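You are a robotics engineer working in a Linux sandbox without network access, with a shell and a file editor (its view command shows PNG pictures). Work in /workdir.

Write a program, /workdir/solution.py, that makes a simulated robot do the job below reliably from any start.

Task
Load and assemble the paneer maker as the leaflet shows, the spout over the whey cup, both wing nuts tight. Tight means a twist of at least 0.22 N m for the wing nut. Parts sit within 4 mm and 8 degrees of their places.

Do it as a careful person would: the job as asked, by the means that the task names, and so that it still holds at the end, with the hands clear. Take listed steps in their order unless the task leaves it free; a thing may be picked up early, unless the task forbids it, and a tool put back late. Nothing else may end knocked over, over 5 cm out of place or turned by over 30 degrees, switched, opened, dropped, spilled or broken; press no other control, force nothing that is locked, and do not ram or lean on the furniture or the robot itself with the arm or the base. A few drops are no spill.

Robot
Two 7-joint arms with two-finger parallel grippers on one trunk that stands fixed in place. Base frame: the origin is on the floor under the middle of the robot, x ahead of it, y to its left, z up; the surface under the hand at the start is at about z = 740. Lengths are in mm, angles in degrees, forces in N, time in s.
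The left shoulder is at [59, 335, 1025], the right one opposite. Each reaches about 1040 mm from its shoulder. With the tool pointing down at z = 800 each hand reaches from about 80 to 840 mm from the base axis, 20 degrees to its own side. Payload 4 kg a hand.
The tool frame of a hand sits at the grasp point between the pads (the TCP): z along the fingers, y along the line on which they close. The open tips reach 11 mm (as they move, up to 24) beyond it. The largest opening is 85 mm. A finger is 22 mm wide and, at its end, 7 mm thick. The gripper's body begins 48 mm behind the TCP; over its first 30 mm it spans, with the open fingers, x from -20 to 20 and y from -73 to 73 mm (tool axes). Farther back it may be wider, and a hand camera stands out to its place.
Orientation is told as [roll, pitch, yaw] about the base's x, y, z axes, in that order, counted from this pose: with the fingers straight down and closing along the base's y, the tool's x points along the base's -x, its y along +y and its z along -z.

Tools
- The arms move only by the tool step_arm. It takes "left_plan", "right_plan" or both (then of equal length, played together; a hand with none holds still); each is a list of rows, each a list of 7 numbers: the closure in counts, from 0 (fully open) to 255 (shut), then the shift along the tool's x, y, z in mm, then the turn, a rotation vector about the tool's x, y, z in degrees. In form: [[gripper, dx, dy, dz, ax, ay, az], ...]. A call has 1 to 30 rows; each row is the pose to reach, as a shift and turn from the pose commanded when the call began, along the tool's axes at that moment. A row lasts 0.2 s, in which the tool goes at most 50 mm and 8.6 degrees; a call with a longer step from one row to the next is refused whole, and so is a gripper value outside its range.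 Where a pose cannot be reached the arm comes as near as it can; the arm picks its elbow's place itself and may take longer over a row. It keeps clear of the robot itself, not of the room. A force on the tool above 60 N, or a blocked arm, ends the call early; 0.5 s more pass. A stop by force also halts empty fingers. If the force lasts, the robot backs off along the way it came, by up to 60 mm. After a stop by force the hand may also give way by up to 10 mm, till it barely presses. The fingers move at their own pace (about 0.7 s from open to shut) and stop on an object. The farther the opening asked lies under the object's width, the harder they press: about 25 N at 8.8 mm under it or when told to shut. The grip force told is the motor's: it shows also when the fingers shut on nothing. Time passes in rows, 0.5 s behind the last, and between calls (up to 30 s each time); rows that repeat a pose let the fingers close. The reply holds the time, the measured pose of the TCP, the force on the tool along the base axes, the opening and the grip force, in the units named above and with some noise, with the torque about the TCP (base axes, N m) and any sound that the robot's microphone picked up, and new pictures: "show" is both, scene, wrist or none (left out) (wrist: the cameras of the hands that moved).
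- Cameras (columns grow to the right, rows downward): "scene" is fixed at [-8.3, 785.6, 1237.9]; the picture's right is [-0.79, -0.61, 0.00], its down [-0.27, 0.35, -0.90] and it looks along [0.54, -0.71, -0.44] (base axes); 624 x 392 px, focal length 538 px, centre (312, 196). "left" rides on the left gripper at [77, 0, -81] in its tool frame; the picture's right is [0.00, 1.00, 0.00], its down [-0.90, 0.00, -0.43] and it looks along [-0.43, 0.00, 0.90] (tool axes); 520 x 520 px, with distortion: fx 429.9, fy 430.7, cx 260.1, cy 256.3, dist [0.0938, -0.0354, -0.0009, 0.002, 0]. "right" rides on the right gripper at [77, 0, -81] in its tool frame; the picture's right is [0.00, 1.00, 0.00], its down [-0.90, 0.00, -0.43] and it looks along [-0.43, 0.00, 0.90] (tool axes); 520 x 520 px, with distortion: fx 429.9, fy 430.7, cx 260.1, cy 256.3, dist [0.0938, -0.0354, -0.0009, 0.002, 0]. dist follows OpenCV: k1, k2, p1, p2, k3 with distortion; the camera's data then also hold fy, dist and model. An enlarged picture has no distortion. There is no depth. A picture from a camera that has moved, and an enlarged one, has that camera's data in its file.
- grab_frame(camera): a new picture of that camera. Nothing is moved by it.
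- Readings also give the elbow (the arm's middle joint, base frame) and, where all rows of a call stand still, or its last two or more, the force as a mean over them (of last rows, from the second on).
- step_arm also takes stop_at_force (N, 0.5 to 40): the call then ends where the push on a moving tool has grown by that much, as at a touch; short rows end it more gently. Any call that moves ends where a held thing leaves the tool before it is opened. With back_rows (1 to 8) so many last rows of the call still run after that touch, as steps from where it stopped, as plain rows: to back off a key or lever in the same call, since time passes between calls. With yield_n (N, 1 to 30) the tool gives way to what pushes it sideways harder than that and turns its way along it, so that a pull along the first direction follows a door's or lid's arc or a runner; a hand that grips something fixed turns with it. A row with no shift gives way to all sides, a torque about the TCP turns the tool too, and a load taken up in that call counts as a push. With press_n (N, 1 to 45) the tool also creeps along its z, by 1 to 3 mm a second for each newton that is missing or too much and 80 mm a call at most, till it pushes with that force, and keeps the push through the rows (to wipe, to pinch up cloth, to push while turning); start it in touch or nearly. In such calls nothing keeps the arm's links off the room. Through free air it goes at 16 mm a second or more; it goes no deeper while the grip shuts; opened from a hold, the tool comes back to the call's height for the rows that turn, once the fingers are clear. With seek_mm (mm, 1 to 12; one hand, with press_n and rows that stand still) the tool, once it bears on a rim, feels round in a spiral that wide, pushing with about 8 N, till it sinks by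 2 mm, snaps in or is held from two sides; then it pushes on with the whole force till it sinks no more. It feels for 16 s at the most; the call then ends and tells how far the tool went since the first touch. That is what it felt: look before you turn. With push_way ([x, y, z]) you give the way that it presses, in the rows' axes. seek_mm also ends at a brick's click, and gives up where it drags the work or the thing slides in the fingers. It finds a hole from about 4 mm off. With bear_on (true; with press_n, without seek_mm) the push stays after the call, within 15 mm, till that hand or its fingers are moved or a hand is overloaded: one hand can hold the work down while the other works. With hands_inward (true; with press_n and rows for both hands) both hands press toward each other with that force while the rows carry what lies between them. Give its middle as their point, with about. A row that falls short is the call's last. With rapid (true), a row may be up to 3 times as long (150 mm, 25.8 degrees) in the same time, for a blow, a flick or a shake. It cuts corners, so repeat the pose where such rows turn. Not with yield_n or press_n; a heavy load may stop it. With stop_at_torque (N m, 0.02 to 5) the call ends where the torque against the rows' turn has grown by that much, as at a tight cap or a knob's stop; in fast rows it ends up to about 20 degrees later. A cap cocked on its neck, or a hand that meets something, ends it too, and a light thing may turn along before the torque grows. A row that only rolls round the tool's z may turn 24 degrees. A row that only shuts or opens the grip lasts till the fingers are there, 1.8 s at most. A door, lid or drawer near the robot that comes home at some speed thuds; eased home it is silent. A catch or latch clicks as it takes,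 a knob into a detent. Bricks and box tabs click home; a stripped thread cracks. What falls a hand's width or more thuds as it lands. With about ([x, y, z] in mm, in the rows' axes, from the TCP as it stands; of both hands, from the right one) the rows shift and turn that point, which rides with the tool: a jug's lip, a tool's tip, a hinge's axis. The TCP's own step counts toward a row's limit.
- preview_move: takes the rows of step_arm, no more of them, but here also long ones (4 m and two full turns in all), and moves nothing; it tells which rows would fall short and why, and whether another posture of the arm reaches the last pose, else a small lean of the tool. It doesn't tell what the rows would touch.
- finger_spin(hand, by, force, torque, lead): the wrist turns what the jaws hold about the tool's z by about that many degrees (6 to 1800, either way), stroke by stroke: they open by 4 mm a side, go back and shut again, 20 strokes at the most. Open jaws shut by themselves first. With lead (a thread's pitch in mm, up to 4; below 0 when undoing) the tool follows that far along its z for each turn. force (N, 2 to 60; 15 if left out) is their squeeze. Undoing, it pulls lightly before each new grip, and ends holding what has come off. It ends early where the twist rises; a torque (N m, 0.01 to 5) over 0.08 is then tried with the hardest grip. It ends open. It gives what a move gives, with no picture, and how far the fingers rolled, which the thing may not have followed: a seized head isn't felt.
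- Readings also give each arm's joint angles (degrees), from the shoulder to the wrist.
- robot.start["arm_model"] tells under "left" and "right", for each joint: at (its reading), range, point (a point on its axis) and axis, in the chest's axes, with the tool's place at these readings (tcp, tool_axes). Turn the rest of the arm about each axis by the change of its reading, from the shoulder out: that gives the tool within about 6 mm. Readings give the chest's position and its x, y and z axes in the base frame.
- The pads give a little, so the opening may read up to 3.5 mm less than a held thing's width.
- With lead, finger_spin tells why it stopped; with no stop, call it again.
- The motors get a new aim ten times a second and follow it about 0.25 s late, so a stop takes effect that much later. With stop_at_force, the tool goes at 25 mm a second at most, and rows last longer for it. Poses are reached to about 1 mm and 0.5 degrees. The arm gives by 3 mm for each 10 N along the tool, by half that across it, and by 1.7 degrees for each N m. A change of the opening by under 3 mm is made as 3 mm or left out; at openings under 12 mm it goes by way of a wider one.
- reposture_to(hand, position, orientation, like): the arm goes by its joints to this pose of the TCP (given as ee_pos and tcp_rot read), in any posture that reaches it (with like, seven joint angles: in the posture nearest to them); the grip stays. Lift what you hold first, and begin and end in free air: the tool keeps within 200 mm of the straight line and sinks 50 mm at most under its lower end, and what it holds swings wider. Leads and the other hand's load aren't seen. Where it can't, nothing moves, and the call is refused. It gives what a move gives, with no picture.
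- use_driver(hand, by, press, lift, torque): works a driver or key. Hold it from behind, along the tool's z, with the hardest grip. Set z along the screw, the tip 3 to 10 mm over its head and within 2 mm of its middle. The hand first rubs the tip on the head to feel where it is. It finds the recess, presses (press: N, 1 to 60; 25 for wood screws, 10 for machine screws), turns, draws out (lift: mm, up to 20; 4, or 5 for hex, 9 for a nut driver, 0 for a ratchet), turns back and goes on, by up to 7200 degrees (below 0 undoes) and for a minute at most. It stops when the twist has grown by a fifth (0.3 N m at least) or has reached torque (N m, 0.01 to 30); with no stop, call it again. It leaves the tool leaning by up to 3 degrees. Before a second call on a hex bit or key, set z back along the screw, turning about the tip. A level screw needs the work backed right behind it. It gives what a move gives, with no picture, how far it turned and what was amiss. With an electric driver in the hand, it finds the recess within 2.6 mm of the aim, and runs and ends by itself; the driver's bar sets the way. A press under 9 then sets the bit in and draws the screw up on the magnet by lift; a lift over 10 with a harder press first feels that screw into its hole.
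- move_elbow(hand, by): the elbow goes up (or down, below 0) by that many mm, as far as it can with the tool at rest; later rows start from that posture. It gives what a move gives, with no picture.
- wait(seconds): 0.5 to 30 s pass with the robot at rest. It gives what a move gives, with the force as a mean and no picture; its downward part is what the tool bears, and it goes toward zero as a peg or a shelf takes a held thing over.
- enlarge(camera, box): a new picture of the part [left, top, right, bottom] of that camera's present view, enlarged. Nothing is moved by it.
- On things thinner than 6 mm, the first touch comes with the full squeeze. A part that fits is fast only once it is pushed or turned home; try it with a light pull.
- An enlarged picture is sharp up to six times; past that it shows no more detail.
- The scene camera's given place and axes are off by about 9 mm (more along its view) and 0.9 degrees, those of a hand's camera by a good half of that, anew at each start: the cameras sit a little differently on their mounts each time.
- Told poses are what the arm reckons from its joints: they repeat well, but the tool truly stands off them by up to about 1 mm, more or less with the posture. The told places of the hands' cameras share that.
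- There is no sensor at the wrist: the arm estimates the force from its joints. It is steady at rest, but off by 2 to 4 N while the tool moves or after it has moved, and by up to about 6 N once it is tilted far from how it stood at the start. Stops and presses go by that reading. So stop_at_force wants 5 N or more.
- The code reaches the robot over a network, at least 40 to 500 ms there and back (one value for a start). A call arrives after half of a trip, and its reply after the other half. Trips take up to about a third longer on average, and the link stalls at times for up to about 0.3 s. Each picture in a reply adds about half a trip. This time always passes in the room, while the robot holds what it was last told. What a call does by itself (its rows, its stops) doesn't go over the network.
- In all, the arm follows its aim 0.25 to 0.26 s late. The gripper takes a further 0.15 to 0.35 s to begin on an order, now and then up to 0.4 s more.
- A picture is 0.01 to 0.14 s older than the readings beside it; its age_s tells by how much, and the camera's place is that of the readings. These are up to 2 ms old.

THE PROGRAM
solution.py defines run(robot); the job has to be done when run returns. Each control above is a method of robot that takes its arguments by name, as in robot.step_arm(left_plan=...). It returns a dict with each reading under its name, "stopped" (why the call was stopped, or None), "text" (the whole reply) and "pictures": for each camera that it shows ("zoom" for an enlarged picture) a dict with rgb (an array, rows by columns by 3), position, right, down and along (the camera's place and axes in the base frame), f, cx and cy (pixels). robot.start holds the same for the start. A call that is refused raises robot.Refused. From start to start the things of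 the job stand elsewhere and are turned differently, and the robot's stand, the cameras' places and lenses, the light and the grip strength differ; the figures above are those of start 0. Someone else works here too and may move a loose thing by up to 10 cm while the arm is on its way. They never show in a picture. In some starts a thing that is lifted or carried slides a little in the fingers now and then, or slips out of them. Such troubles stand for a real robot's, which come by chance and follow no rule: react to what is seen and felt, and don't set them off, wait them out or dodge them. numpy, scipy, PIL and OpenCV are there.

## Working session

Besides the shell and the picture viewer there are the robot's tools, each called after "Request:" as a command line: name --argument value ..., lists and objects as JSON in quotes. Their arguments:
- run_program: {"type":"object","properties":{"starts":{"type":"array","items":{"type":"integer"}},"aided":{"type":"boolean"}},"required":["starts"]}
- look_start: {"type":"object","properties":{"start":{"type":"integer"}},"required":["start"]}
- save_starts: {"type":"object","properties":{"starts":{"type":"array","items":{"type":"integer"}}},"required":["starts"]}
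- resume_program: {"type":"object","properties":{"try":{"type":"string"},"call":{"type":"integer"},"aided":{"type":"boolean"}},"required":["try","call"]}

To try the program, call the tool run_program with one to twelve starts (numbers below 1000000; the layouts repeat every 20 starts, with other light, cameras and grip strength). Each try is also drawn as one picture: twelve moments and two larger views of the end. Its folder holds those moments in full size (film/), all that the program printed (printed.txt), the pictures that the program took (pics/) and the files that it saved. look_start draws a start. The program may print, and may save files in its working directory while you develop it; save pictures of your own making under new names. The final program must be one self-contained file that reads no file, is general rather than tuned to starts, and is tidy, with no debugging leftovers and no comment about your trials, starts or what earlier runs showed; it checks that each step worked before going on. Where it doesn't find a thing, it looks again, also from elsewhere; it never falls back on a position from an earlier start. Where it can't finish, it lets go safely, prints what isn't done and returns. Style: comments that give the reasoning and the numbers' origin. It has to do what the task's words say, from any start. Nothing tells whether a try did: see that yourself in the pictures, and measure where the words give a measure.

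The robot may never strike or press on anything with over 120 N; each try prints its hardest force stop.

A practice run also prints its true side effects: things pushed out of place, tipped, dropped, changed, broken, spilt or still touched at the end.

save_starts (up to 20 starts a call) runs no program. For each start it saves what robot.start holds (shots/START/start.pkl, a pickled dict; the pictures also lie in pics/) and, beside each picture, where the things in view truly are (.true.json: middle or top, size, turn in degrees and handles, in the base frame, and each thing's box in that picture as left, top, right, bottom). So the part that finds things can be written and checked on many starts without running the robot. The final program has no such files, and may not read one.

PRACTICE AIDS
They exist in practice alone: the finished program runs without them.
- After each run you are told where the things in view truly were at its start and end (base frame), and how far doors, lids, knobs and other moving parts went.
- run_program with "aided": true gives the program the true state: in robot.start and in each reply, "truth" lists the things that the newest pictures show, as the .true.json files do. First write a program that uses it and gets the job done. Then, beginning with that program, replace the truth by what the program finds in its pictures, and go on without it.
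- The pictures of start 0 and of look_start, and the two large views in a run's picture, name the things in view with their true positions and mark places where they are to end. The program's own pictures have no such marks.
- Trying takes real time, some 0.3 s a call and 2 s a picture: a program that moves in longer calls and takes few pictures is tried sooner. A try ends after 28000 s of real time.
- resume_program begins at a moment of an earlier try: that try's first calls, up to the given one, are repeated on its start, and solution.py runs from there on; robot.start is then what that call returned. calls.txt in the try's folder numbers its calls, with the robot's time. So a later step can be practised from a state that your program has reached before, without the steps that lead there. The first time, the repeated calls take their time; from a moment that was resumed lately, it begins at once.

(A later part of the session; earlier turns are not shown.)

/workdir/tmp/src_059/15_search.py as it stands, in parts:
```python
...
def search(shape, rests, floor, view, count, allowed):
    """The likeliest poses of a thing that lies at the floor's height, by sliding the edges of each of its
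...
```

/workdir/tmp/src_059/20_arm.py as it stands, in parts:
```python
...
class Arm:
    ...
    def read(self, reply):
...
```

```bash
cd /workdir && python3 - <<'E'
import glob,re,os,numpy as np
for f in sorted(glob.glob('runs/*/calls_full.txt')):
    L=open(f).read().split('\n')
    for i,l in enumerate(L):
        if 'held thing left the tool' in l:
            p=re.search(r'ee_pos: (\[[^\]]*\])',l).group(1)
            w=[re.search(r'gripper_width: ([\d.]+)',x) for x in L[max(0,i-3):i]]
            w=[x.group(1) for x in w if x][-1]
            # next grip
            nxt=None
            for x in L[i+1:]:
                g=re.search(r'gripper_force: ([\d.]+)',x);ww=re.search(r'gripper_width: ([\d.]+)',x)
                if g and float(g.group(1))>1 and float(ww.group(1))>1.5:
                    nxt=re.search(r'ee_pos: (\[[^\]]*\])',x).group(1),ww.group(1);break
            print(f.split('/')[1],l.split()[1],'w',w,'at',p,'next',nxt)
E
grep -c "not in the fingers" runs/0[3-6]*/printed.txt | grep -v ":0"; ls dev
```

```text
022_start4 206 w 64.0 at [531.4, 245.2, 767.0] next ('[531.4, 245.4, 809.5]', '47.5')
027_start3 201 w 22.8 at [607.3, -148.4, 967.7] next ('[607.0, -148.0, 967.8]', '21.6')
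027_start3 203 w 21.6 at [607.0, -148.2, 967.8] next ('[607.1, -148.1, 967.9]', '23.1')
027_start3 206 w 22.4 at [607.5, -148.4, 968.1] next ('[607.2, -148.3, 968.1]', '24.0')
027_start3 360 w 24.5 at [569.9, 7.3, 970.1] next ('[570.0, 7.5, 970.1]', '24.0')
027_start3 361 w 23.1 at [570.0, 7.5, 970.1] next ('[571.0, 7.8, 970.0]', '24.0')
028_start20 309 w 51.8 at [363.6, -261.3, 777.2] next ('[369.8, -244.7, 778.1]', '39.6')
028_start21 171 w 25.9 at [353.3, -107.6, 957.0] next ('[366.8, -143.9, 775.9]', '23.9')
028_start21 378 w 38.9 at [505.2, 70.1, 955.3] next ('[452.9, -127.2, 782.2]', '24.8')
028_start21 397 w 51.1 at [452.9, -127.2, 782.2] next None
028_start24 109 w 32.8 at [783.9, -208.6, 902.1] next None
028_start26 256 w 35.1 at [654.7, -360.1, 780.5] next ('[654.3, -362.4, 777.5]', '21.5')
028_start28 302 w 38.8 at [516.4, -11.3, 955.5] next ('[308.0, -351.9, 765.1]', '38.8')
028_start28 353 w 38.5 at [428.2, -87.1, 1023.2] next ('[458.2, -130.9, 781.9]', '29.5')
028_start32 346 w 38.8 at [707.5, -107.6, 953.9] next ('[585.5, -403.0, 778.2]', '39.7')
028_start33 327 w 45.9 at [603.1, -249.0, 780.1] next ('[601.9, -247.2, 773.8]', '38.9')
028_start36 213 w 17.2 at [489.2, -50.1, 966.8] next ('[501.3, -187.3, 788.3]', '16.4')
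028_start36 368 w 38.8 at [496.5, 41.4, 954.4] next ('[412.7, -134.2, 771.3]', '15.6')
028_start36 426 w 38.8 at [494.2, 43.3, 962.3] next ('[506.4, 341.4, 778.0]', '39.6')
028_start37 115 w 32.0 at [660.2, -350.0, 890.5] next ('[651.6, -342.5, 773.7]', '32.0')
028_start37 452 w 38.8 at [463.4, -129.1, 958.0] next None
029_start41 563 w 11.2 at [462.9, -269.6, 890.4] next ('[436.4, -347.9, 774.3]', '11.9')
029_start41 586 w 11.9 at [436.2, -347.2, 814.9] next ('[442.3, -347.0, 776.9]', '38.9')
029_start41 821 w 21.1 at [497.4, 86.5, 969.9] next ('[497.4, 86.5, 969.9]', '21.4')
029_start41 823 w 21.4 at [497.1, 85.9, 970.4] next ('[497.5, 86.4, 970.4]', '20.8')
029_start41 825 w 20.8 at [497.4, 86.4, 970.6] next ('[497.5, 86.4, 970.6]', '23.1')
029_start41 829 w 22.8 at [497.2, 85.9, 970.8] next ('[497.3, 86.4, 970.9]', '24.8')
029_start41 951 w 21.1 at [337.0, 84.2, 969.4] next ('[336.9, 84.6, 969.5]', '21.4')
029_start41 953 w 21.4 at [336.9, 84.5, 969.7] next ('[336.7, 85.0, 969.8]', '22.1')
029_start41 955 w 22.1 at [336.8, 84.6, 969.9] next ('[336.7, 85.1, 970.1]', '21.4')
029_start41 956 w 24.1 at [336.5, 84.8, 970.0] next ('[336.7, 85.1, 970.1]', '21.4')
029_start41 958 w 21.4 at [336.8, 84.9, 970.3] next ('[336.8, 85.2, 970.4]', '30.0')
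029_start45 185 w 44.9 at [496.0, 267.7, 786.2] next ('[542.3, -3.9, 850.0]', '46.8')
029_start46 487 w 17.3 at [621.8, -378.1, 921.6] next ('[699.9, -392.0, 774.6]', '16.6')
029_start47 217 w 46.1 at [476.9, 394.5, 789.5] next ('[475.9, 393.1, 768.9]', '47.2')
029_start47 879 w 22.7 at [627.2, 28.2, 968.1] next ('[627.5, 27.9, 968.0]', '24.1')
029_start52 160 w 64.0 at [683.8, 351.8, 773.3] next ('[669.9, 150.2, 772.3]', '47.2')
029_start52 222 w 47.5 at [684.3, 352.3, 781.2] next ('[702.4, -7.2, 969.8]', '46.8')
029_start52 679 w 22.0 at [712.1, -94.2, 968.6] next ('[712.2, -93.5, 969.4]', '18.8')
029_start52 686 w 23.5 at [712.0, -94.1, 968.7] next ('[711.6, -93.8, 968.6]', '23.5')
029_start52 687 w 22.0 at [711.6, -93.8, 968.6] next ('[711.7, -93.8, 969.1]', '23.2')
029_start55 210 w 47.2 at [564.2, 411.1, 777.9] next ('[604.4, 31.8, 872.9]', '47.5')
029_start55 516 w 11.2 at [412.6, -269.1, 825.4] next None
029_start56 720 w 21.9 at [487.3, 57.3, 968.3] next ('[639.5, 14.3, 970.3]', '22.8')
029_start56 867 w 21.9 at [638.8, 14.2, 968.7] next ('[638.9, 14.7, 968.8]', '25.2')
029_start57 211 w 63.9 at [393.4, 139.1, 769.5] next ('[393.5, 138.9, 811.0]', '47.1')
029_start57 712 w 22.9 at [446.4, 43.7, 970.9] next ('[446.2, 43.4, 970.8]', '22.9')
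029_start57 717 w 23.6 at [446.6, 43.5, 971.1] next ('[446.7, 44.1, 971.1]', '23.6')
029_start57 719 w 23.6 at [447.7, 44.0, 971.5] next ('[447.7, 44.1, 971.5]', '22.9')
029_start57 723 w 23.6 at [447.4, 43.9, 971.7] next ('[448.3, 44.2, 972.0]', '21.7')
029_start57 751 w 23.6 at [450.5, 40.1, 971.3] next ('[451.1, 43.4, 971.8]', '20.5')
029_start57 765 w 22.0 at [453.1, 43.9, 972.3] next ('[453.8, 44.0, 972.8]', '22.9')
029_start57 766 w 22.3 at [453.8, 44.0, 972.8] next ('[454.0, 43.8, 972.8]', '22.9')
029_start57 797 w 22.9 at [465.1, 37.7, 970.9] next ('[465.1, 37.9, 970.8]', '23.2')
029_start57 800 w 23.6 at [465.5, 36.7, 971.1] next ('[465.8, 36.8, 971.1]', '22.3')
029_start57 804 w 23.2 at [465.5, 37.0, 970.9] next ('[467.9, 37.5, 971.5]', '22.9')
029_start57 805 w 31.6 at [466.6, 35.9, 971.7] next ('[467.9, 37.5, 971.5]', '22.9')
029_start58 114 w 4.2 at [729.8, 268.2, 1020.1] next ('[756.8, 261.4, 779.7]', '4.9')
029_start58 159 w 52.4 at [623.4, 49.1, 888.1] next ('[578.4, 48.4, 778.7]', '53.2')
030_start63 170 w 46.8 at [556.3, 335.1, 779.5] next ('[580.9, -80.1, 995.2]', '47.1')
030_start63 217 w 63.9 at [462.0, 337.5, 770.7] next ('[461.9, 337.8, 812.4]', '47.1')
030_start63 323 w 24.0 at [544.4, -225.5, 940.9] next ('[484.0, -259.2, 775.0]', '24.0')
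030_start63 524 w 39.6 at [513.0, -357.6, 994.5] next ('[460.4, -330.7, 768.1]', '39.6')
030_start64 161 w 47.1 at [656.8, 185.9, 924.2] next ('[638.3, 190.1, 1109.7]', '46.8')
030_start64 350 w 25.7 at [684.3, -168.3, 941.6] next ('[757.8, -263.7, 775.4]', '26.0')
030_start64 1670 w 22.0 at [738.4, 107.2, 968.7] next ('[738.2, 107.4, 968.7]', '22.3')
030_start64 1672 w 22.3 at [738.4, 107.3, 969.0] next ('[738.4, 107.6, 969.5]', '21.7')
030_start64 1673 w 23.9 at [738.3, 107.6, 969.1] next ('[738.4, 107.6, 969.5]', '21.7')
030_start65 709 w 21.6 at [561.8, -88.8, 970.3] next ('[561.5, -88.5, 970.3]', '22.0')
030_start65 845 w 21.6 at [538.0, 70.0, 970.0] next ('[538.1, 69.9, 970.1]', '23.2')
030_start65 848 w 23.2 at [537.9, 70.2, 969.7] next ('[538.0, 70.1, 969.9]', '22.4')
030_start65 851 w 20.9 at [537.7, 70.1, 969.5] next ('[538.0, 70.3, 969.8]', '21.1')
030_start66 85 w 39.6 at [697.9, -494.6, 815.6] next ('[697.5, -495.3, 782.6]', '39.2')
030_start66 296 w 64.1 at [637.0, 311.7, 771.1] next ('[637.2, 311.2, 770.3]', '47.2')
030_start66 297 w 47.5 at [637.1, 311.8, 797.9] next ('[637.2, 311.2, 770.3]', '47.2')
030_start66 936 w 22.3 at [608.4, -135.0, 968.9] next ('[608.5, -135.0, 968.8]', '22.9')
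030_start69 856 w 26.1 at [449.4, -117.5, 970.7] next ('[449.6, -117.5, 970.7]', '22.8')
030_start69 861 w 22.5 at [449.5, -117.3, 970.8] next ('[449.5, -117.4, 970.8]', '24.3')
030_start69 981 w 20.7 at [608.8, -107.9, 971.3] next ('[608.7, -108.0, 971.3]', '23.1')
030_start75 140 w 52.5 at [604.9, 29.7, 848.9] next None
030_start75 154 w 61.1 at [606.0, 30.0, 821.5] next None
030_start77 244 w 46.7 at [393.9, 139.6, 784.3] next ('[395.0, 139.2, 769.3]', '47.1')
030_start77 765 w 19.8 at [444.7, 43.1, 970.5] next ('[444.7, 43.4, 970.1]', '22.0')
030_start77 888 w 22.0 at [466.5, -114.7, 970.4] next ('[466.5, -114.1, 970.9]', '20.1')
030_start78 477 w 21.2 at [692.8, -171.6, 959.9] next ('[681.4, -280.9, 777.1]', '22.8')
030_start78 500 w 22.8 at [681.3, -281.0, 796.7] next ('[737.8, -218.8, 766.2]', '22.3')
030_start78 553 w 21.2 at [582.0, -35.3, 981.5] next None
034_start80 707 w 30.4 at [384.3, 22.1, 970.4] next ('[384.3, 22.1, 970.4]', '22.0')
034_start80 711 w 23.2 at [384.4, 22.1, 970.7] next ('[384.3, 22.1, 970.7]', '23.2')
034_start81 160 w 48.0 at [329.6, 269.0, 806.1] next ('[421.5, 455.9, 774.4]', '47.7')
034_start81 823 w 22.1 at [337.7, 84.8, 969.7] next ('[337.9, 84.8, 970.1]', '21.8')
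034_start84 286 w 40.6 at [602.8, -172.8, 826.7] next None
034_start87 163 w 64.0 at [610.0, 393.2, 774.2] next ('[610.2, 393.3, 816.4]', '47.7')
034_start91 209 w 41.7 at [372.5, 254.8, 779.5] next ('[489.8, 55.1, 959.8]', '46.8')
034_start91 717 w 22.1 at [469.9, 12.0, 969.2] next ('[469.8, 12.1, 969.4]', '22.7')
034_start91 722 w 19.9 at [469.5, 11.2, 969.5] next ('[469.6, 11.6, 969.6]', '22.4')
034_start93 113 w 4.9 at [648.2, 386.1, 816.3] next ('[649.6, 386.5, 779.7]', '4.9')
034_start93 488 w 18.1 at [506.4, -209.2, 890.3] next ('[420.0, -319.3, 774.6]', '39.7')
034_start93 814 w 23.5 at [490.9, -95.3, 969.5] next ('[491.1, -95.0, 969.6]', '22.7')
034_start94 224 w 64.0 at [537.5, 424.4, 773.8] next ('[537.8, 424.6, 775.1]', '47.6')
034_start94 225 w 48.0 at [538.0, 424.2, 799.7] next ('[537.8, 424.6, 775.1]', '47.6')
034_start94 853 w 22.4 at [633.7, -47.1, 967.7] next ('[633.3, -47.1, 967.8]', '22.8')
034_start94 855 w 24.8 at [633.4, -47.2, 967.8] next ('[633.3, -47.1, 967.8]', '22.8')
034_start99 802 w 21.7 at [503.1, -125.9, 970.3] next ('[502.7, -125.7, 970.6]', '25.9')
041_start106 169 w 47.9 at [667.4, 60.8, 798.3] next ('[711.4, -130.0, 851.9]', '47.5')
041_start108 231 w 60.8 at [448.2, 340.2, 898.9] next ('[442.6, 387.9, 809.0]', '61.2')
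041_start108 552 w 18.0 at [347.3, -248.8, 889.7] next ('[392.3, -339.2, 777.5]', '17.2')
041_start108 758 w 21.6 at [511.0, 6.4, 969.2] next ('[511.1, 6.4, 969.7]', '19.6')
041_start108 891 w 21.6 at [354.3, 37.4, 968.8] next ('[354.5, 37.5, 968.9]', '21.6')
041_start108 893 w 21.6 at [354.4, 37.5, 969.0] next ('[354.7, 37.5, 969.1]', '22.3')
041_start126 435 w 16.5 at [655.1, -234.0, 950.4] next ('[646.2, -452.8, 787.0]', '16.5')
041_start129 284 w 32.0 at [614.3, -360.6, 925.0] next ('[633.2, -359.9, 773.6]', '32.0')
041_start131 207 w 64.1 at [369.4, 254.8, 771.8] next ('[369.6, 255.0, 813.8]', '47.3')
041_start131 557 w 17.7 at [416.9, -357.6, 879.5] next ('[457.7, -300.4, 777.7]', '17.1')
041_start131 861 w 22.9 at [613.4, -53.1, 971.1] next ('[613.5, -53.1, 971.0]', '23.2')
041_start134 597 w 18.4 at [440.4, -211.8, 889.8] next ('[580.1, -352.6, 776.7]', '18.0')
041_start134 638 w 39.6 at [435.9, -312.5, 921.7] next ('[481.2, -203.4, 783.0]', '39.6')
041_start175 208 w 64.0 at [545.2, 294.3, 774.3] next ('[545.4, 294.9, 816.3]', '47.2')
041_start84 205 w 64.0 at [532.8, 247.4, 768.0] next ('[532.9, 247.7, 810.0]', '47.6')
041_start84 681 w 21.8 at [721.7, 97.3, 968.8] next ('[721.7, 97.7, 968.9]', '19.1')
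041_start90 681 w 23.6 at [677.0, -45.4, 969.2] next ('[677.0, -45.2, 968.7]', '22.4')
041_start90 688 w 22.4 at [677.1, -45.4, 969.0] next ('[676.7, -45.6, 968.6]', '25.6')
041_start90 689 w 27.2 at [676.7, -45.6, 968.6] next ('[676.6, -45.1, 968.8]', '22.8')
041_start90 695 w 20.8 at [676.6, -45.6, 968.4] next ('[676.7, -45.1, 968.6]', '21.2')
041_start90 826 w 22.4 at [526.5, 5.3, 969.9] next ('[526.3, 4.8, 969.9]', '22.4')
042_start134 174 w 47.9 at [536.3, 424.4, 814.6] next ('[597.9, 347.7, 773.3]', '47.6')
042_start134 837 w 18.9 at [632.8, -47.6, 968.8] next ('[633.1, -47.9, 968.8]', '21.6')
042_start175 290 w 32.0 at [711.1, -387.1, 925.9] next ('[718.6, -385.9, 774.1]', '32.0')
042_start203 667 w 19.2 at [606.0, -146.9, 969.3] next ('[605.9, -147.6, 969.4]', '22.1')
042_start203 798 w 20.8 at [566.6, 6.6, 970.0] next ('[566.4, 6.6, 970.0]', '22.7')
042_start205 322 w 24.0 at [488.3, -119.7, 1000.1] next ('[373.2, -133.6, 766.0]', '24.3')
042_start205 530 w 21.1 at [538.6, 71.9, 999.0] next ('[535.4, 311.2, 774.7]', '22.7')
042_start205 634 w 22.7 at [472.1, 114.7, 997.3] next ('[499.1, 126.3, 769.0]', '22.7')
042_start205 874 w 18.9 at [561.4, -86.3, 971.5] next ('[561.6, -87.1, 971.9]', '23.2')
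042_start207 787 w 23.1 at [629.1, 185.4, 971.8] next ('[629.1, 185.4, 971.8]', '23.8')
042_start216 356 w 24.4 at [660.3, -56.3, 981.5] next ('[601.1, -73.1, 766.3]', '24.0')
042_start217 724 w 22.0 at [446.0, 43.2, 969.4] next ('[446.2, 43.1, 969.6]', '18.2')
042_start217 725 w 29.3 at [446.2, 43.1, 969.6] next ('[445.9, 43.1, 969.7]', '22.4')
042_start217 879 w 23.6 at [467.1, -115.3, 969.5] next ('[467.0, -115.3, 969.6]', '22.8')
042_start218 182 w 63.2 at [640.4, 273.2, 774.1] next ('[649.1, 192.3, 775.0]', '43.7')
042_start218 183 w 47.1 at [640.3, 273.5, 805.1] next ('[649.1, 192.3, 775.0]', '43.7')
042_start218 198 w 43.7 at [648.9, 192.5, 784.2] next ('[640.0, 272.8, 774.7]', '46.5')
042_start218 199 w 48.4 at [649.0, 192.9, 872.1] next ('[640.0, 272.8, 774.7]', '46.5')
042_start218 797 w 22.0 at [736.4, -42.9, 970.1] next ('[736.4, -42.8, 970.7]', '21.1')
042_start218 926 w 22.0 at [579.7, -34.3, 969.9] next ('[579.7, -34.2, 970.0]', '23.2')
042_start219 165 w 64.0 at [662.0, 240.8, 773.0] next ('[661.6, 240.6, 814.8]', '47.7')
043_start212 466 w 22.8 at [671.9, -14.2, 975.7] next None
043_start220 316 w 25.6 at [464.3, -230.3, 809.0] next ('[465.3, -231.4, 773.9]', '24.1')
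043_start220 823 w 21.6 at [384.3, 21.3, 969.9] next ('[384.6, 21.4, 970.1]', '22.3')
043_start220 824 w 23.0 at [384.6, 21.4, 970.1] next ('[384.7, 21.5, 970.0]', '23.0')
043_start220 827 w 22.3 at [384.6, 21.4, 970.1] next ('[384.6, 21.3, 970.3]', '31.3')
043_start220 828 w 23.8 at [384.6, 21.3, 970.3] next ('[384.4, 21.3, 970.3]', '22.3')
043_start220 978 w 20.2 at [542.8, -7.4, 969.1] next ('[542.9, -7.1, 969.1]', '22.7')
043_start221 165 w 47.5 at [329.1, 269.6, 798.8] next ('[415.9, 83.2, 870.3]', '47.2')
043_start221 681 w 23.2 at [497.6, 87.7, 970.3] next ('[497.2, 87.0, 970.9]', '22.0')
043_start221 686 w 22.8 at [496.6, 86.9, 970.2] next ('[496.8, 86.9, 970.1]', '23.2')
043_start221 827 w 23.5 at [338.0, 84.5, 970.1] next ('[338.1, 84.4, 970.3]', '22.0')
043_start221 829 w 31.5 at [338.1, 84.4, 970.3] next ('[338.0, 84.4, 970.3]', '22.8')
043_start221 832 w 21.2 at [337.7, 84.6, 970.3] next ('[337.7, 84.6, 970.5]', '23.5')
043_start221 834 w 23.5 at [337.5, 84.5, 970.7] next ('[337.6, 84.7, 970.8]', '21.5')
043_start222 791 w 23.6 at [410.5, -58.8, 969.1] next ('[410.4, -58.6, 969.3]', '21.6')
043_start222 792 w 27.5 at [410.5, -58.6, 969.3] next ('[410.4, -58.6, 969.3]', '21.6')
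043_start224 739 w 22.1 at [721.2, 98.9, 969.2] next ('[720.9, 99.3, 969.2]', '21.2')
043_start226 173 w 45.6 at [667.3, 62.7, 779.6] next ('[711.1, -129.3, 851.5]', '47.3')
043_start226 244 w 47.6 at [686.6, -112.9, 858.1] next ('[662.6, -119.4, 1040.3]', '47.3')
043_start226 930 w 22.1 at [609.6, -135.1, 969.9] next ('[609.2, -135.0, 970.1]', '30.8')
043_start226 931 w 23.5 at [609.2, -135.0, 970.1] next ('[609.2, -134.9, 970.2]', '23.2')
043_start226 932 w 30.8 at [609.0, -135.0, 970.1] next ('[609.2, -134.9, 970.2]', '23.2')
043_start228 238 w 60.8 at [446.2, 326.3, 900.3] next ('[413.4, 340.5, 809.8]', '61.9')
043_start228 487 w 21.3 at [416.9, -85.4, 955.2] next ('[416.8, -113.5, 764.3]', '22.8')
043_start228 610 w 39.1 at [344.2, -353.1, 889.2] next ('[335.1, -270.8, 776.6]', '17.3')
043_start228 789 w 20.3 at [512.3, 7.6, 970.3] next ('[512.2, 7.5, 970.3]', '22.8')
043_start228 915 w 20.3 at [354.5, 36.9, 970.5] next ('[354.6, 36.9, 970.5]', '23.2')
043_start229 166 w 45.6 at [567.1, 225.2, 794.7] next ('[497.0, 299.6, 774.1]', '47.2')
043_start229 826 w 23.7 at [606.9, -107.3, 970.7] next ('[606.7, -107.8, 970.6]', '22.7')
043_start230 562 w 18.0 at [563.5, -230.1, 890.3] next ('[544.3, -234.0, 775.5]', '18.0')
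043_start231 165 w 64.0 at [496.6, 275.2, 773.9] next ('[496.8, 275.0, 774.8]', '44.4')
043_start231 726 w 22.4 at [469.0, 12.3, 968.6] next ('[468.9, 12.3, 968.8]', '22.8')
043_start231 727 w 24.0 at [468.9, 12.1, 968.8] next ('[468.9, 12.3, 968.8]', '22.8')
043_start233 166 w 47.2 at [510.1, -23.0, 974.9] next ('[510.2, -22.4, 1110.7]', '46.8')
043_start233 827 w 22.0 at [489.9, -94.7, 969.2] next ('[490.1, -94.7, 969.5]', '23.2')
043_start233 829 w 24.4 at [490.1, -94.7, 969.5] next ('[489.4, -94.6, 969.7]', '18.8')
043_start233 830 w 23.2 at [489.9, -94.6, 969.6] next ('[489.4, -94.6, 969.7]', '18.8')
047_start240 264 w 49.3 at [450.7, 231.4, 826.7] next ('[450.6, 231.4, 796.1]', '49.7')
047_start240 352 w 32.0 at [472.6, -20.6, 1028.8] next ('[450.0, -147.8, 778.1]', '32.0')
047_start240 814 w 20.5 at [385.2, 22.0, 969.4] next ('[385.2, 22.0, 969.4]', '22.7')
047_start240 822 w 20.9 at [385.0, 22.1, 969.8] next ('[385.1, 22.0, 969.8]', '21.2')
047_start240 959 w 21.6 at [542.3, -7.3, 970.1] next ('[542.5, -7.3, 970.3]', '22.7')
047_start240 960 w 25.9 at [542.5, -7.3, 970.3] next ('[542.3, -7.3, 970.4]', '22.0')
047_start241 179 w 64.0 at [420.8, 455.8, 772.8] next ('[420.8, 455.8, 815.1]', '47.4')
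047_start241 966 w 23.0 at [337.3, 85.0, 968.8] next ('[337.6, 85.1, 968.8]', '19.2')
047_start243 444 w 21.2 at [550.0, -196.3, 977.2] next ('[657.5, -377.8, 774.3]', '22.3')
047_start243 724 w 19.6 at [605.7, -147.9, 969.2] next ('[605.7, -147.8, 969.3]', '22.3')
047_start243 730 w 21.6 at [605.6, -147.9, 969.2] next ('[605.4, -147.7, 969.5]', '23.2')
047_start243 732 w 25.5 at [605.4, -147.7, 969.5] next ('[605.4, -147.7, 969.7]', '23.9')
047_start243 733 w 23.2 at [605.4, -147.7, 969.7] next ('[605.2, -148.0, 969.8]', '30.4')
047_start243 734 w 23.9 at [605.2, -148.0, 969.8] next ('[605.2, -147.7, 970.2]', '23.7')
047_start243 735 w 30.4 at [605.2, -147.7, 970.2] next ('[605.0, -147.2, 970.5]', '23.7')
047_start243 736 w 23.7 at [605.1, -147.4, 970.5] next ('[605.0, -147.2, 970.5]', '23.7')
047_start243 854 w 22.1 at [566.9, 6.4, 971.6] next ('[567.0, 6.3, 971.7]', '22.8')
047_start243 855 w 22.8 at [567.0, 6.3, 971.7] next ('[567.0, 6.3, 971.7]', '22.8')
047_start244 368 w 25.6 at [677.6, -175.0, 968.5] next ('[720.6, -173.3, 776.9]', '23.9')
047_start244 823 w 21.2 at [721.6, 98.2, 967.9] next ('[721.7, 98.2, 967.9]', '23.5')
047_start244 969 w 22.1 at [565.0, 98.4, 968.8] next ('[565.0, 98.5, 968.8]', '23.9')
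047_start245 729 w 21.3 at [561.3, -88.3, 969.3] next ('[561.4, -88.3, 969.3]', '23.2')
047_start245 733 w 19.6 at [561.4, -88.5, 969.0] next ('[561.5, -88.4, 969.0]', '22.4')
047_start245 863 w 23.5 at [538.6, 70.9, 971.4] next ('[539.1, 70.5, 971.6]', '23.2')
047_start245 872 w 21.6 at [538.1, 69.8, 971.7] next ('[538.4, 69.9, 972.1]', '19.9')
047_start245 873 w 21.6 at [538.3, 70.3, 971.9] next ('[538.4, 69.9, 972.1]', '19.9')
047_start245 879 w 19.9 at [538.5, 71.2, 972.4] next ('[538.5, 70.1, 972.6]', '23.2')
047_start246 514 w 18.0 at [672.6, -293.6, 801.0] next ('[519.0, -504.8, 776.3]', '11.3')
047_start246 741 w 22.1 at [756.9, -93.8, 972.2] next ('[756.9, -93.8, 972.8]', '21.6')
047_start246 871 w 20.4 at [609.1, -136.4, 970.5] next ('[609.0, -135.9, 970.7]', '22.8')
047_start248 724 w 22.0 at [511.1, 6.0, 970.8] next ('[511.2, 6.1, 971.0]', '22.0')
047_start248 725 w 23.2 at [511.2, 6.1, 970.9] next ('[511.2, 6.1, 971.0]', '22.0')
047_start248 727 w 22.0 at [511.1, 6.0, 971.0] next ('[511.1, 6.0, 971.1]', '22.8')
047_start248 728 w 22.8 at [511.0, 5.8, 971.1] next ('[511.1, 6.0, 971.1]', '22.8')
047_start248 866 w 21.6 at [354.6, 37.6, 970.4] next ('[354.7, 37.7, 970.5]', '23.2')
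047_start248 867 w 31.2 at [354.7, 37.7, 970.5] next ('[354.7, 37.7, 970.6]', '23.2')
047_start248 868 w 23.2 at [354.7, 37.7, 970.6] next ('[355.0, 37.7, 970.6]', '19.2')
047_start249 433 w 15.6 at [519.7, -327.7, 819.1] next ('[377.2, -340.7, 776.1]', '22.8')
047_start249 832 w 22.8 at [606.7, -107.7, 970.7] next ('[606.7, -107.7, 970.7]', '24.1')
047_start250 466 w 22.8 at [651.7, -241.6, 984.1] next ('[454.8, -277.8, 765.8]', '22.4')
047_start251 165 w 63.8 at [496.2, 275.6, 772.3] next ('[495.6, 276.0, 777.4]', '47.5')
047_start251 167 w 84.7 at [495.6, 276.0, 777.4] next ('[541.3, -10.9, 933.8]', '47.5')
047_start251 845 w 23.6 at [614.0, -54.3, 969.2] next ('[613.5, -53.9, 969.4]', '19.4')
047_start251 855 w 23.6 at [614.1, -54.8, 969.6] next ('[614.2, -54.3, 969.8]', '22.8')
048_start252 297 w 49.6 at [527.3, 141.8, 830.8] next ('[526.4, 140.3, 789.2]', '49.9')
048_start252 579 w 39.7 at [638.8, -206.3, 1030.5] next ('[632.5, -158.6, 770.7]', '11.2')
048_start252 801 w 25.7 at [712.1, -93.6, 969.0] next ('[712.2, -93.3, 969.1]', '23.9')
048_start252 807 w 22.0 at [712.2, -93.4, 969.1] next ('[712.3, -93.2, 969.1]', '24.8')
048_start252 953 w 26.0 at [705.3, 69.8, 969.3] next ('[705.5, 69.8, 969.3]', '22.9')
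048_start252 959 w 22.3 at [705.2, 69.9, 969.0] next ('[705.6, 70.0, 969.1]', '24.8')
048_start254 213 w 64.1 at [537.4, 422.5, 774.0] next ('[537.4, 422.4, 815.3]', '47.3')
048_start254 291 w 31.9 at [661.5, -259.9, 817.8] next ('[661.8, -259.7, 775.2]', '31.9')
048_start255 213 w 64.0 at [545.1, 294.3, 774.3] next ('[545.1, 293.8, 816.4]', '46.8')
048_start255 566 w 18.0 at [538.9, -317.2, 812.8] next ('[536.4, -325.7, 776.1]', '18.0')
048_start255 761 w 21.6 at [678.2, 9.9, 968.8] next ('[678.1, 9.9, 969.0]', '22.8')
048_start255 900 w 18.4 at [526.3, 50.5, 969.6] next ('[526.4, 50.5, 969.6]', '19.6')
048_start256 564 w 39.7 at [587.6, -201.5, 995.4] next ('[514.5, -193.7, 776.2]', '17.6')
048_start256 758 w 20.8 at [487.0, 57.4, 969.0] next ('[487.1, 57.4, 969.0]', '20.8')
048_start257 266 w 50.2 at [549.6, 179.3, 829.2] next ('[548.9, 181.7, 795.4]', '49.5')
048_start257 310 w 32.0 at [660.2, -349.7, 810.0] next ('[660.7, -349.6, 774.4]', '32.0')
048_start257 571 w 18.2 at [488.9, -285.2, 818.7] next ('[453.1, -289.9, 777.5]', '18.2')
048_start258 730 w 22.4 at [737.9, -41.5, 970.2] next ('[737.8, -41.3, 970.1]', '22.8')
048_start258 873 w 22.1 at [581.5, -35.8, 969.8] next ('[580.9, -35.2, 969.7]', '20.1')
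048_start258 874 w 23.8 at [581.4, -35.7, 969.9] next ('[580.9, -35.2, 969.7]', '20.1')
048_start258 879 w 20.1 at [581.1, -35.3, 969.9] next ('[581.0, -35.2, 969.8]', '22.4')
048_start261 303 w 31.9 at [551.4, -225.9, 898.6] next ('[584.1, -239.8, 781.2]', '31.9')
048_start261 403 w 17.1 at [395.5, -12.7, 952.1] next ('[434.4, -75.7, 766.2]', '16.5')
048_start261 802 w 23.5 at [497.8, 86.8, 969.9] next ('[497.8, 86.8, 969.9]', '22.0')
048_start261 940 w 23.5 at [337.7, 85.0, 969.4] next ('[337.5, 84.8, 969.4]', '22.3')
048_start264 733 w 21.8 at [721.3, 99.3, 968.8] next ('[721.0, 99.8, 969.0]', '25.0')
048_start264 734 w 24.2 at [721.0, 99.8, 969.0] next ('[720.9, 99.9, 968.8]', '22.6')
048_start264 877 w 21.8 at [564.3, 100.8, 969.4] next ('[564.3, 100.8, 969.0]', '21.1')
048_start264 878 w 23.8 at [564.3, 100.7, 969.1] next ('[564.3, 100.8, 969.0]', '21.1')
048_start264 883 w 21.1 at [564.3, 101.0, 969.1] next ('[564.3, 100.8, 969.0]', '22.6')
048_start266 536 w 17.7 at [544.5, -378.7, 890.4] next ('[518.2, -506.6, 774.7]', '11.7')
048_start266 741 w 39.5 at [669.4, -286.0, 817.1] next ('[668.0, -313.9, 777.6]', '17.7')
048_start266 906 w 22.4 at [755.9, -92.9, 969.2] next ('[756.0, -92.5, 969.3]', '23.1')
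048_start266 915 w 24.4 at [756.2, -92.3, 969.3] next ('[756.0, -92.1, 969.5]', '22.4')
048_start267 734 w 21.9 at [629.0, 187.4, 970.1] next ('[629.1, 187.3, 970.6]', '24.0')
048_start267 735 w 23.7 at [629.1, 187.3, 970.6] next ('[629.3, 187.1, 971.0]', '23.7')
048_start267 736 w 24.0 at [629.3, 187.1, 971.0] next ('[629.3, 187.1, 971.2]', '22.8')
048_start267 737 w 23.7 at [629.3, 187.1, 971.2] next ('[629.3, 187.1, 971.2]', '22.8')
048_start267 740 w 21.6 at [629.3, 187.2, 971.6] next ('[629.2, 187.5, 971.6]', '23.7')
050_start303 498 w 39.6 at [612.3, -246.4, 942.9] next ('[561.9, -279.9, 775.5]', '18.4')
050_start303 697 w 22.3 at [607.6, -149.2, 970.4] next ('[607.4, -149.1, 970.9]', '22.3')
050_start303 698 w 23.6 at [607.5, -149.4, 971.0] next ('[607.4, -149.1, 970.9]', '22.3')
050_start303 827 w 21.6 at [566.8, 7.0, 970.2] next ('[566.4, 6.4, 970.2]', '22.3')
050_start303 828 w 25.6 at [566.5, 7.2, 970.3] next ('[566.4, 6.4, 970.2]', '22.3')
050_start305 453 w 21.2 at [488.4, -119.8, 1000.2] next ('[474.1, -241.7, 775.5]', '22.9')
054_start326 90 w 39.5 at [707.4, -227.9, 889.7] next ('[733.8, -266.6, 781.0]', '39.5')
054_start326 338 w 32.8 at [780.1, -440.2, 902.5] next ('[795.1, -473.5, 778.8]', '32.8')
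054_start326 544 w 22.9 at [533.3, -159.7, 1000.0] next ('[567.5, -257.6, 772.3]', '22.9')
054_start326 686 w 39.5 at [637.2, -356.2, 936.3] next ('[682.6, -444.6, 776.5]', '17.9')
054_start327 956 w 21.8 at [627.3, 26.9, 969.0] next ('[627.4, 26.9, 969.3]', '22.4')
054_start327 962 w 20.8 at [627.7, 26.9, 969.5] next ('[627.6, 26.9, 969.6]', '20.8')
runs/049_start300/printed.txt:1
runs/049_start303/printed.txt:1
runs/049_start305/printed.txt:3
runs/049_start306/printed.txt:1
runs/049_start309/printed.txt:1
runs/055_start335/printed.txt:1
runs/055_start338/printed.txt:2
runs/055_start339/printed.txt:1
runs/059_start360/printed.txt:2
runs/059_start368/printed.txt:1
runs/068_start370/printed.txt:1
runs/068_start372/printed.txt:1
runs/068_start374/printed.txt:1
runs/068_start377/printed.txt:1
runs/068_start387/printed.txt:1
cal0.py
data0.py
lib.py
mini.py
par.py
rec.py
st.py
t1.py
t2.py
t3.py
tr.py
x0.py
x1.py
x2.py
x3.py
x4.py
x5.py
x6.py
x7.py
x8.py
x9.py
```

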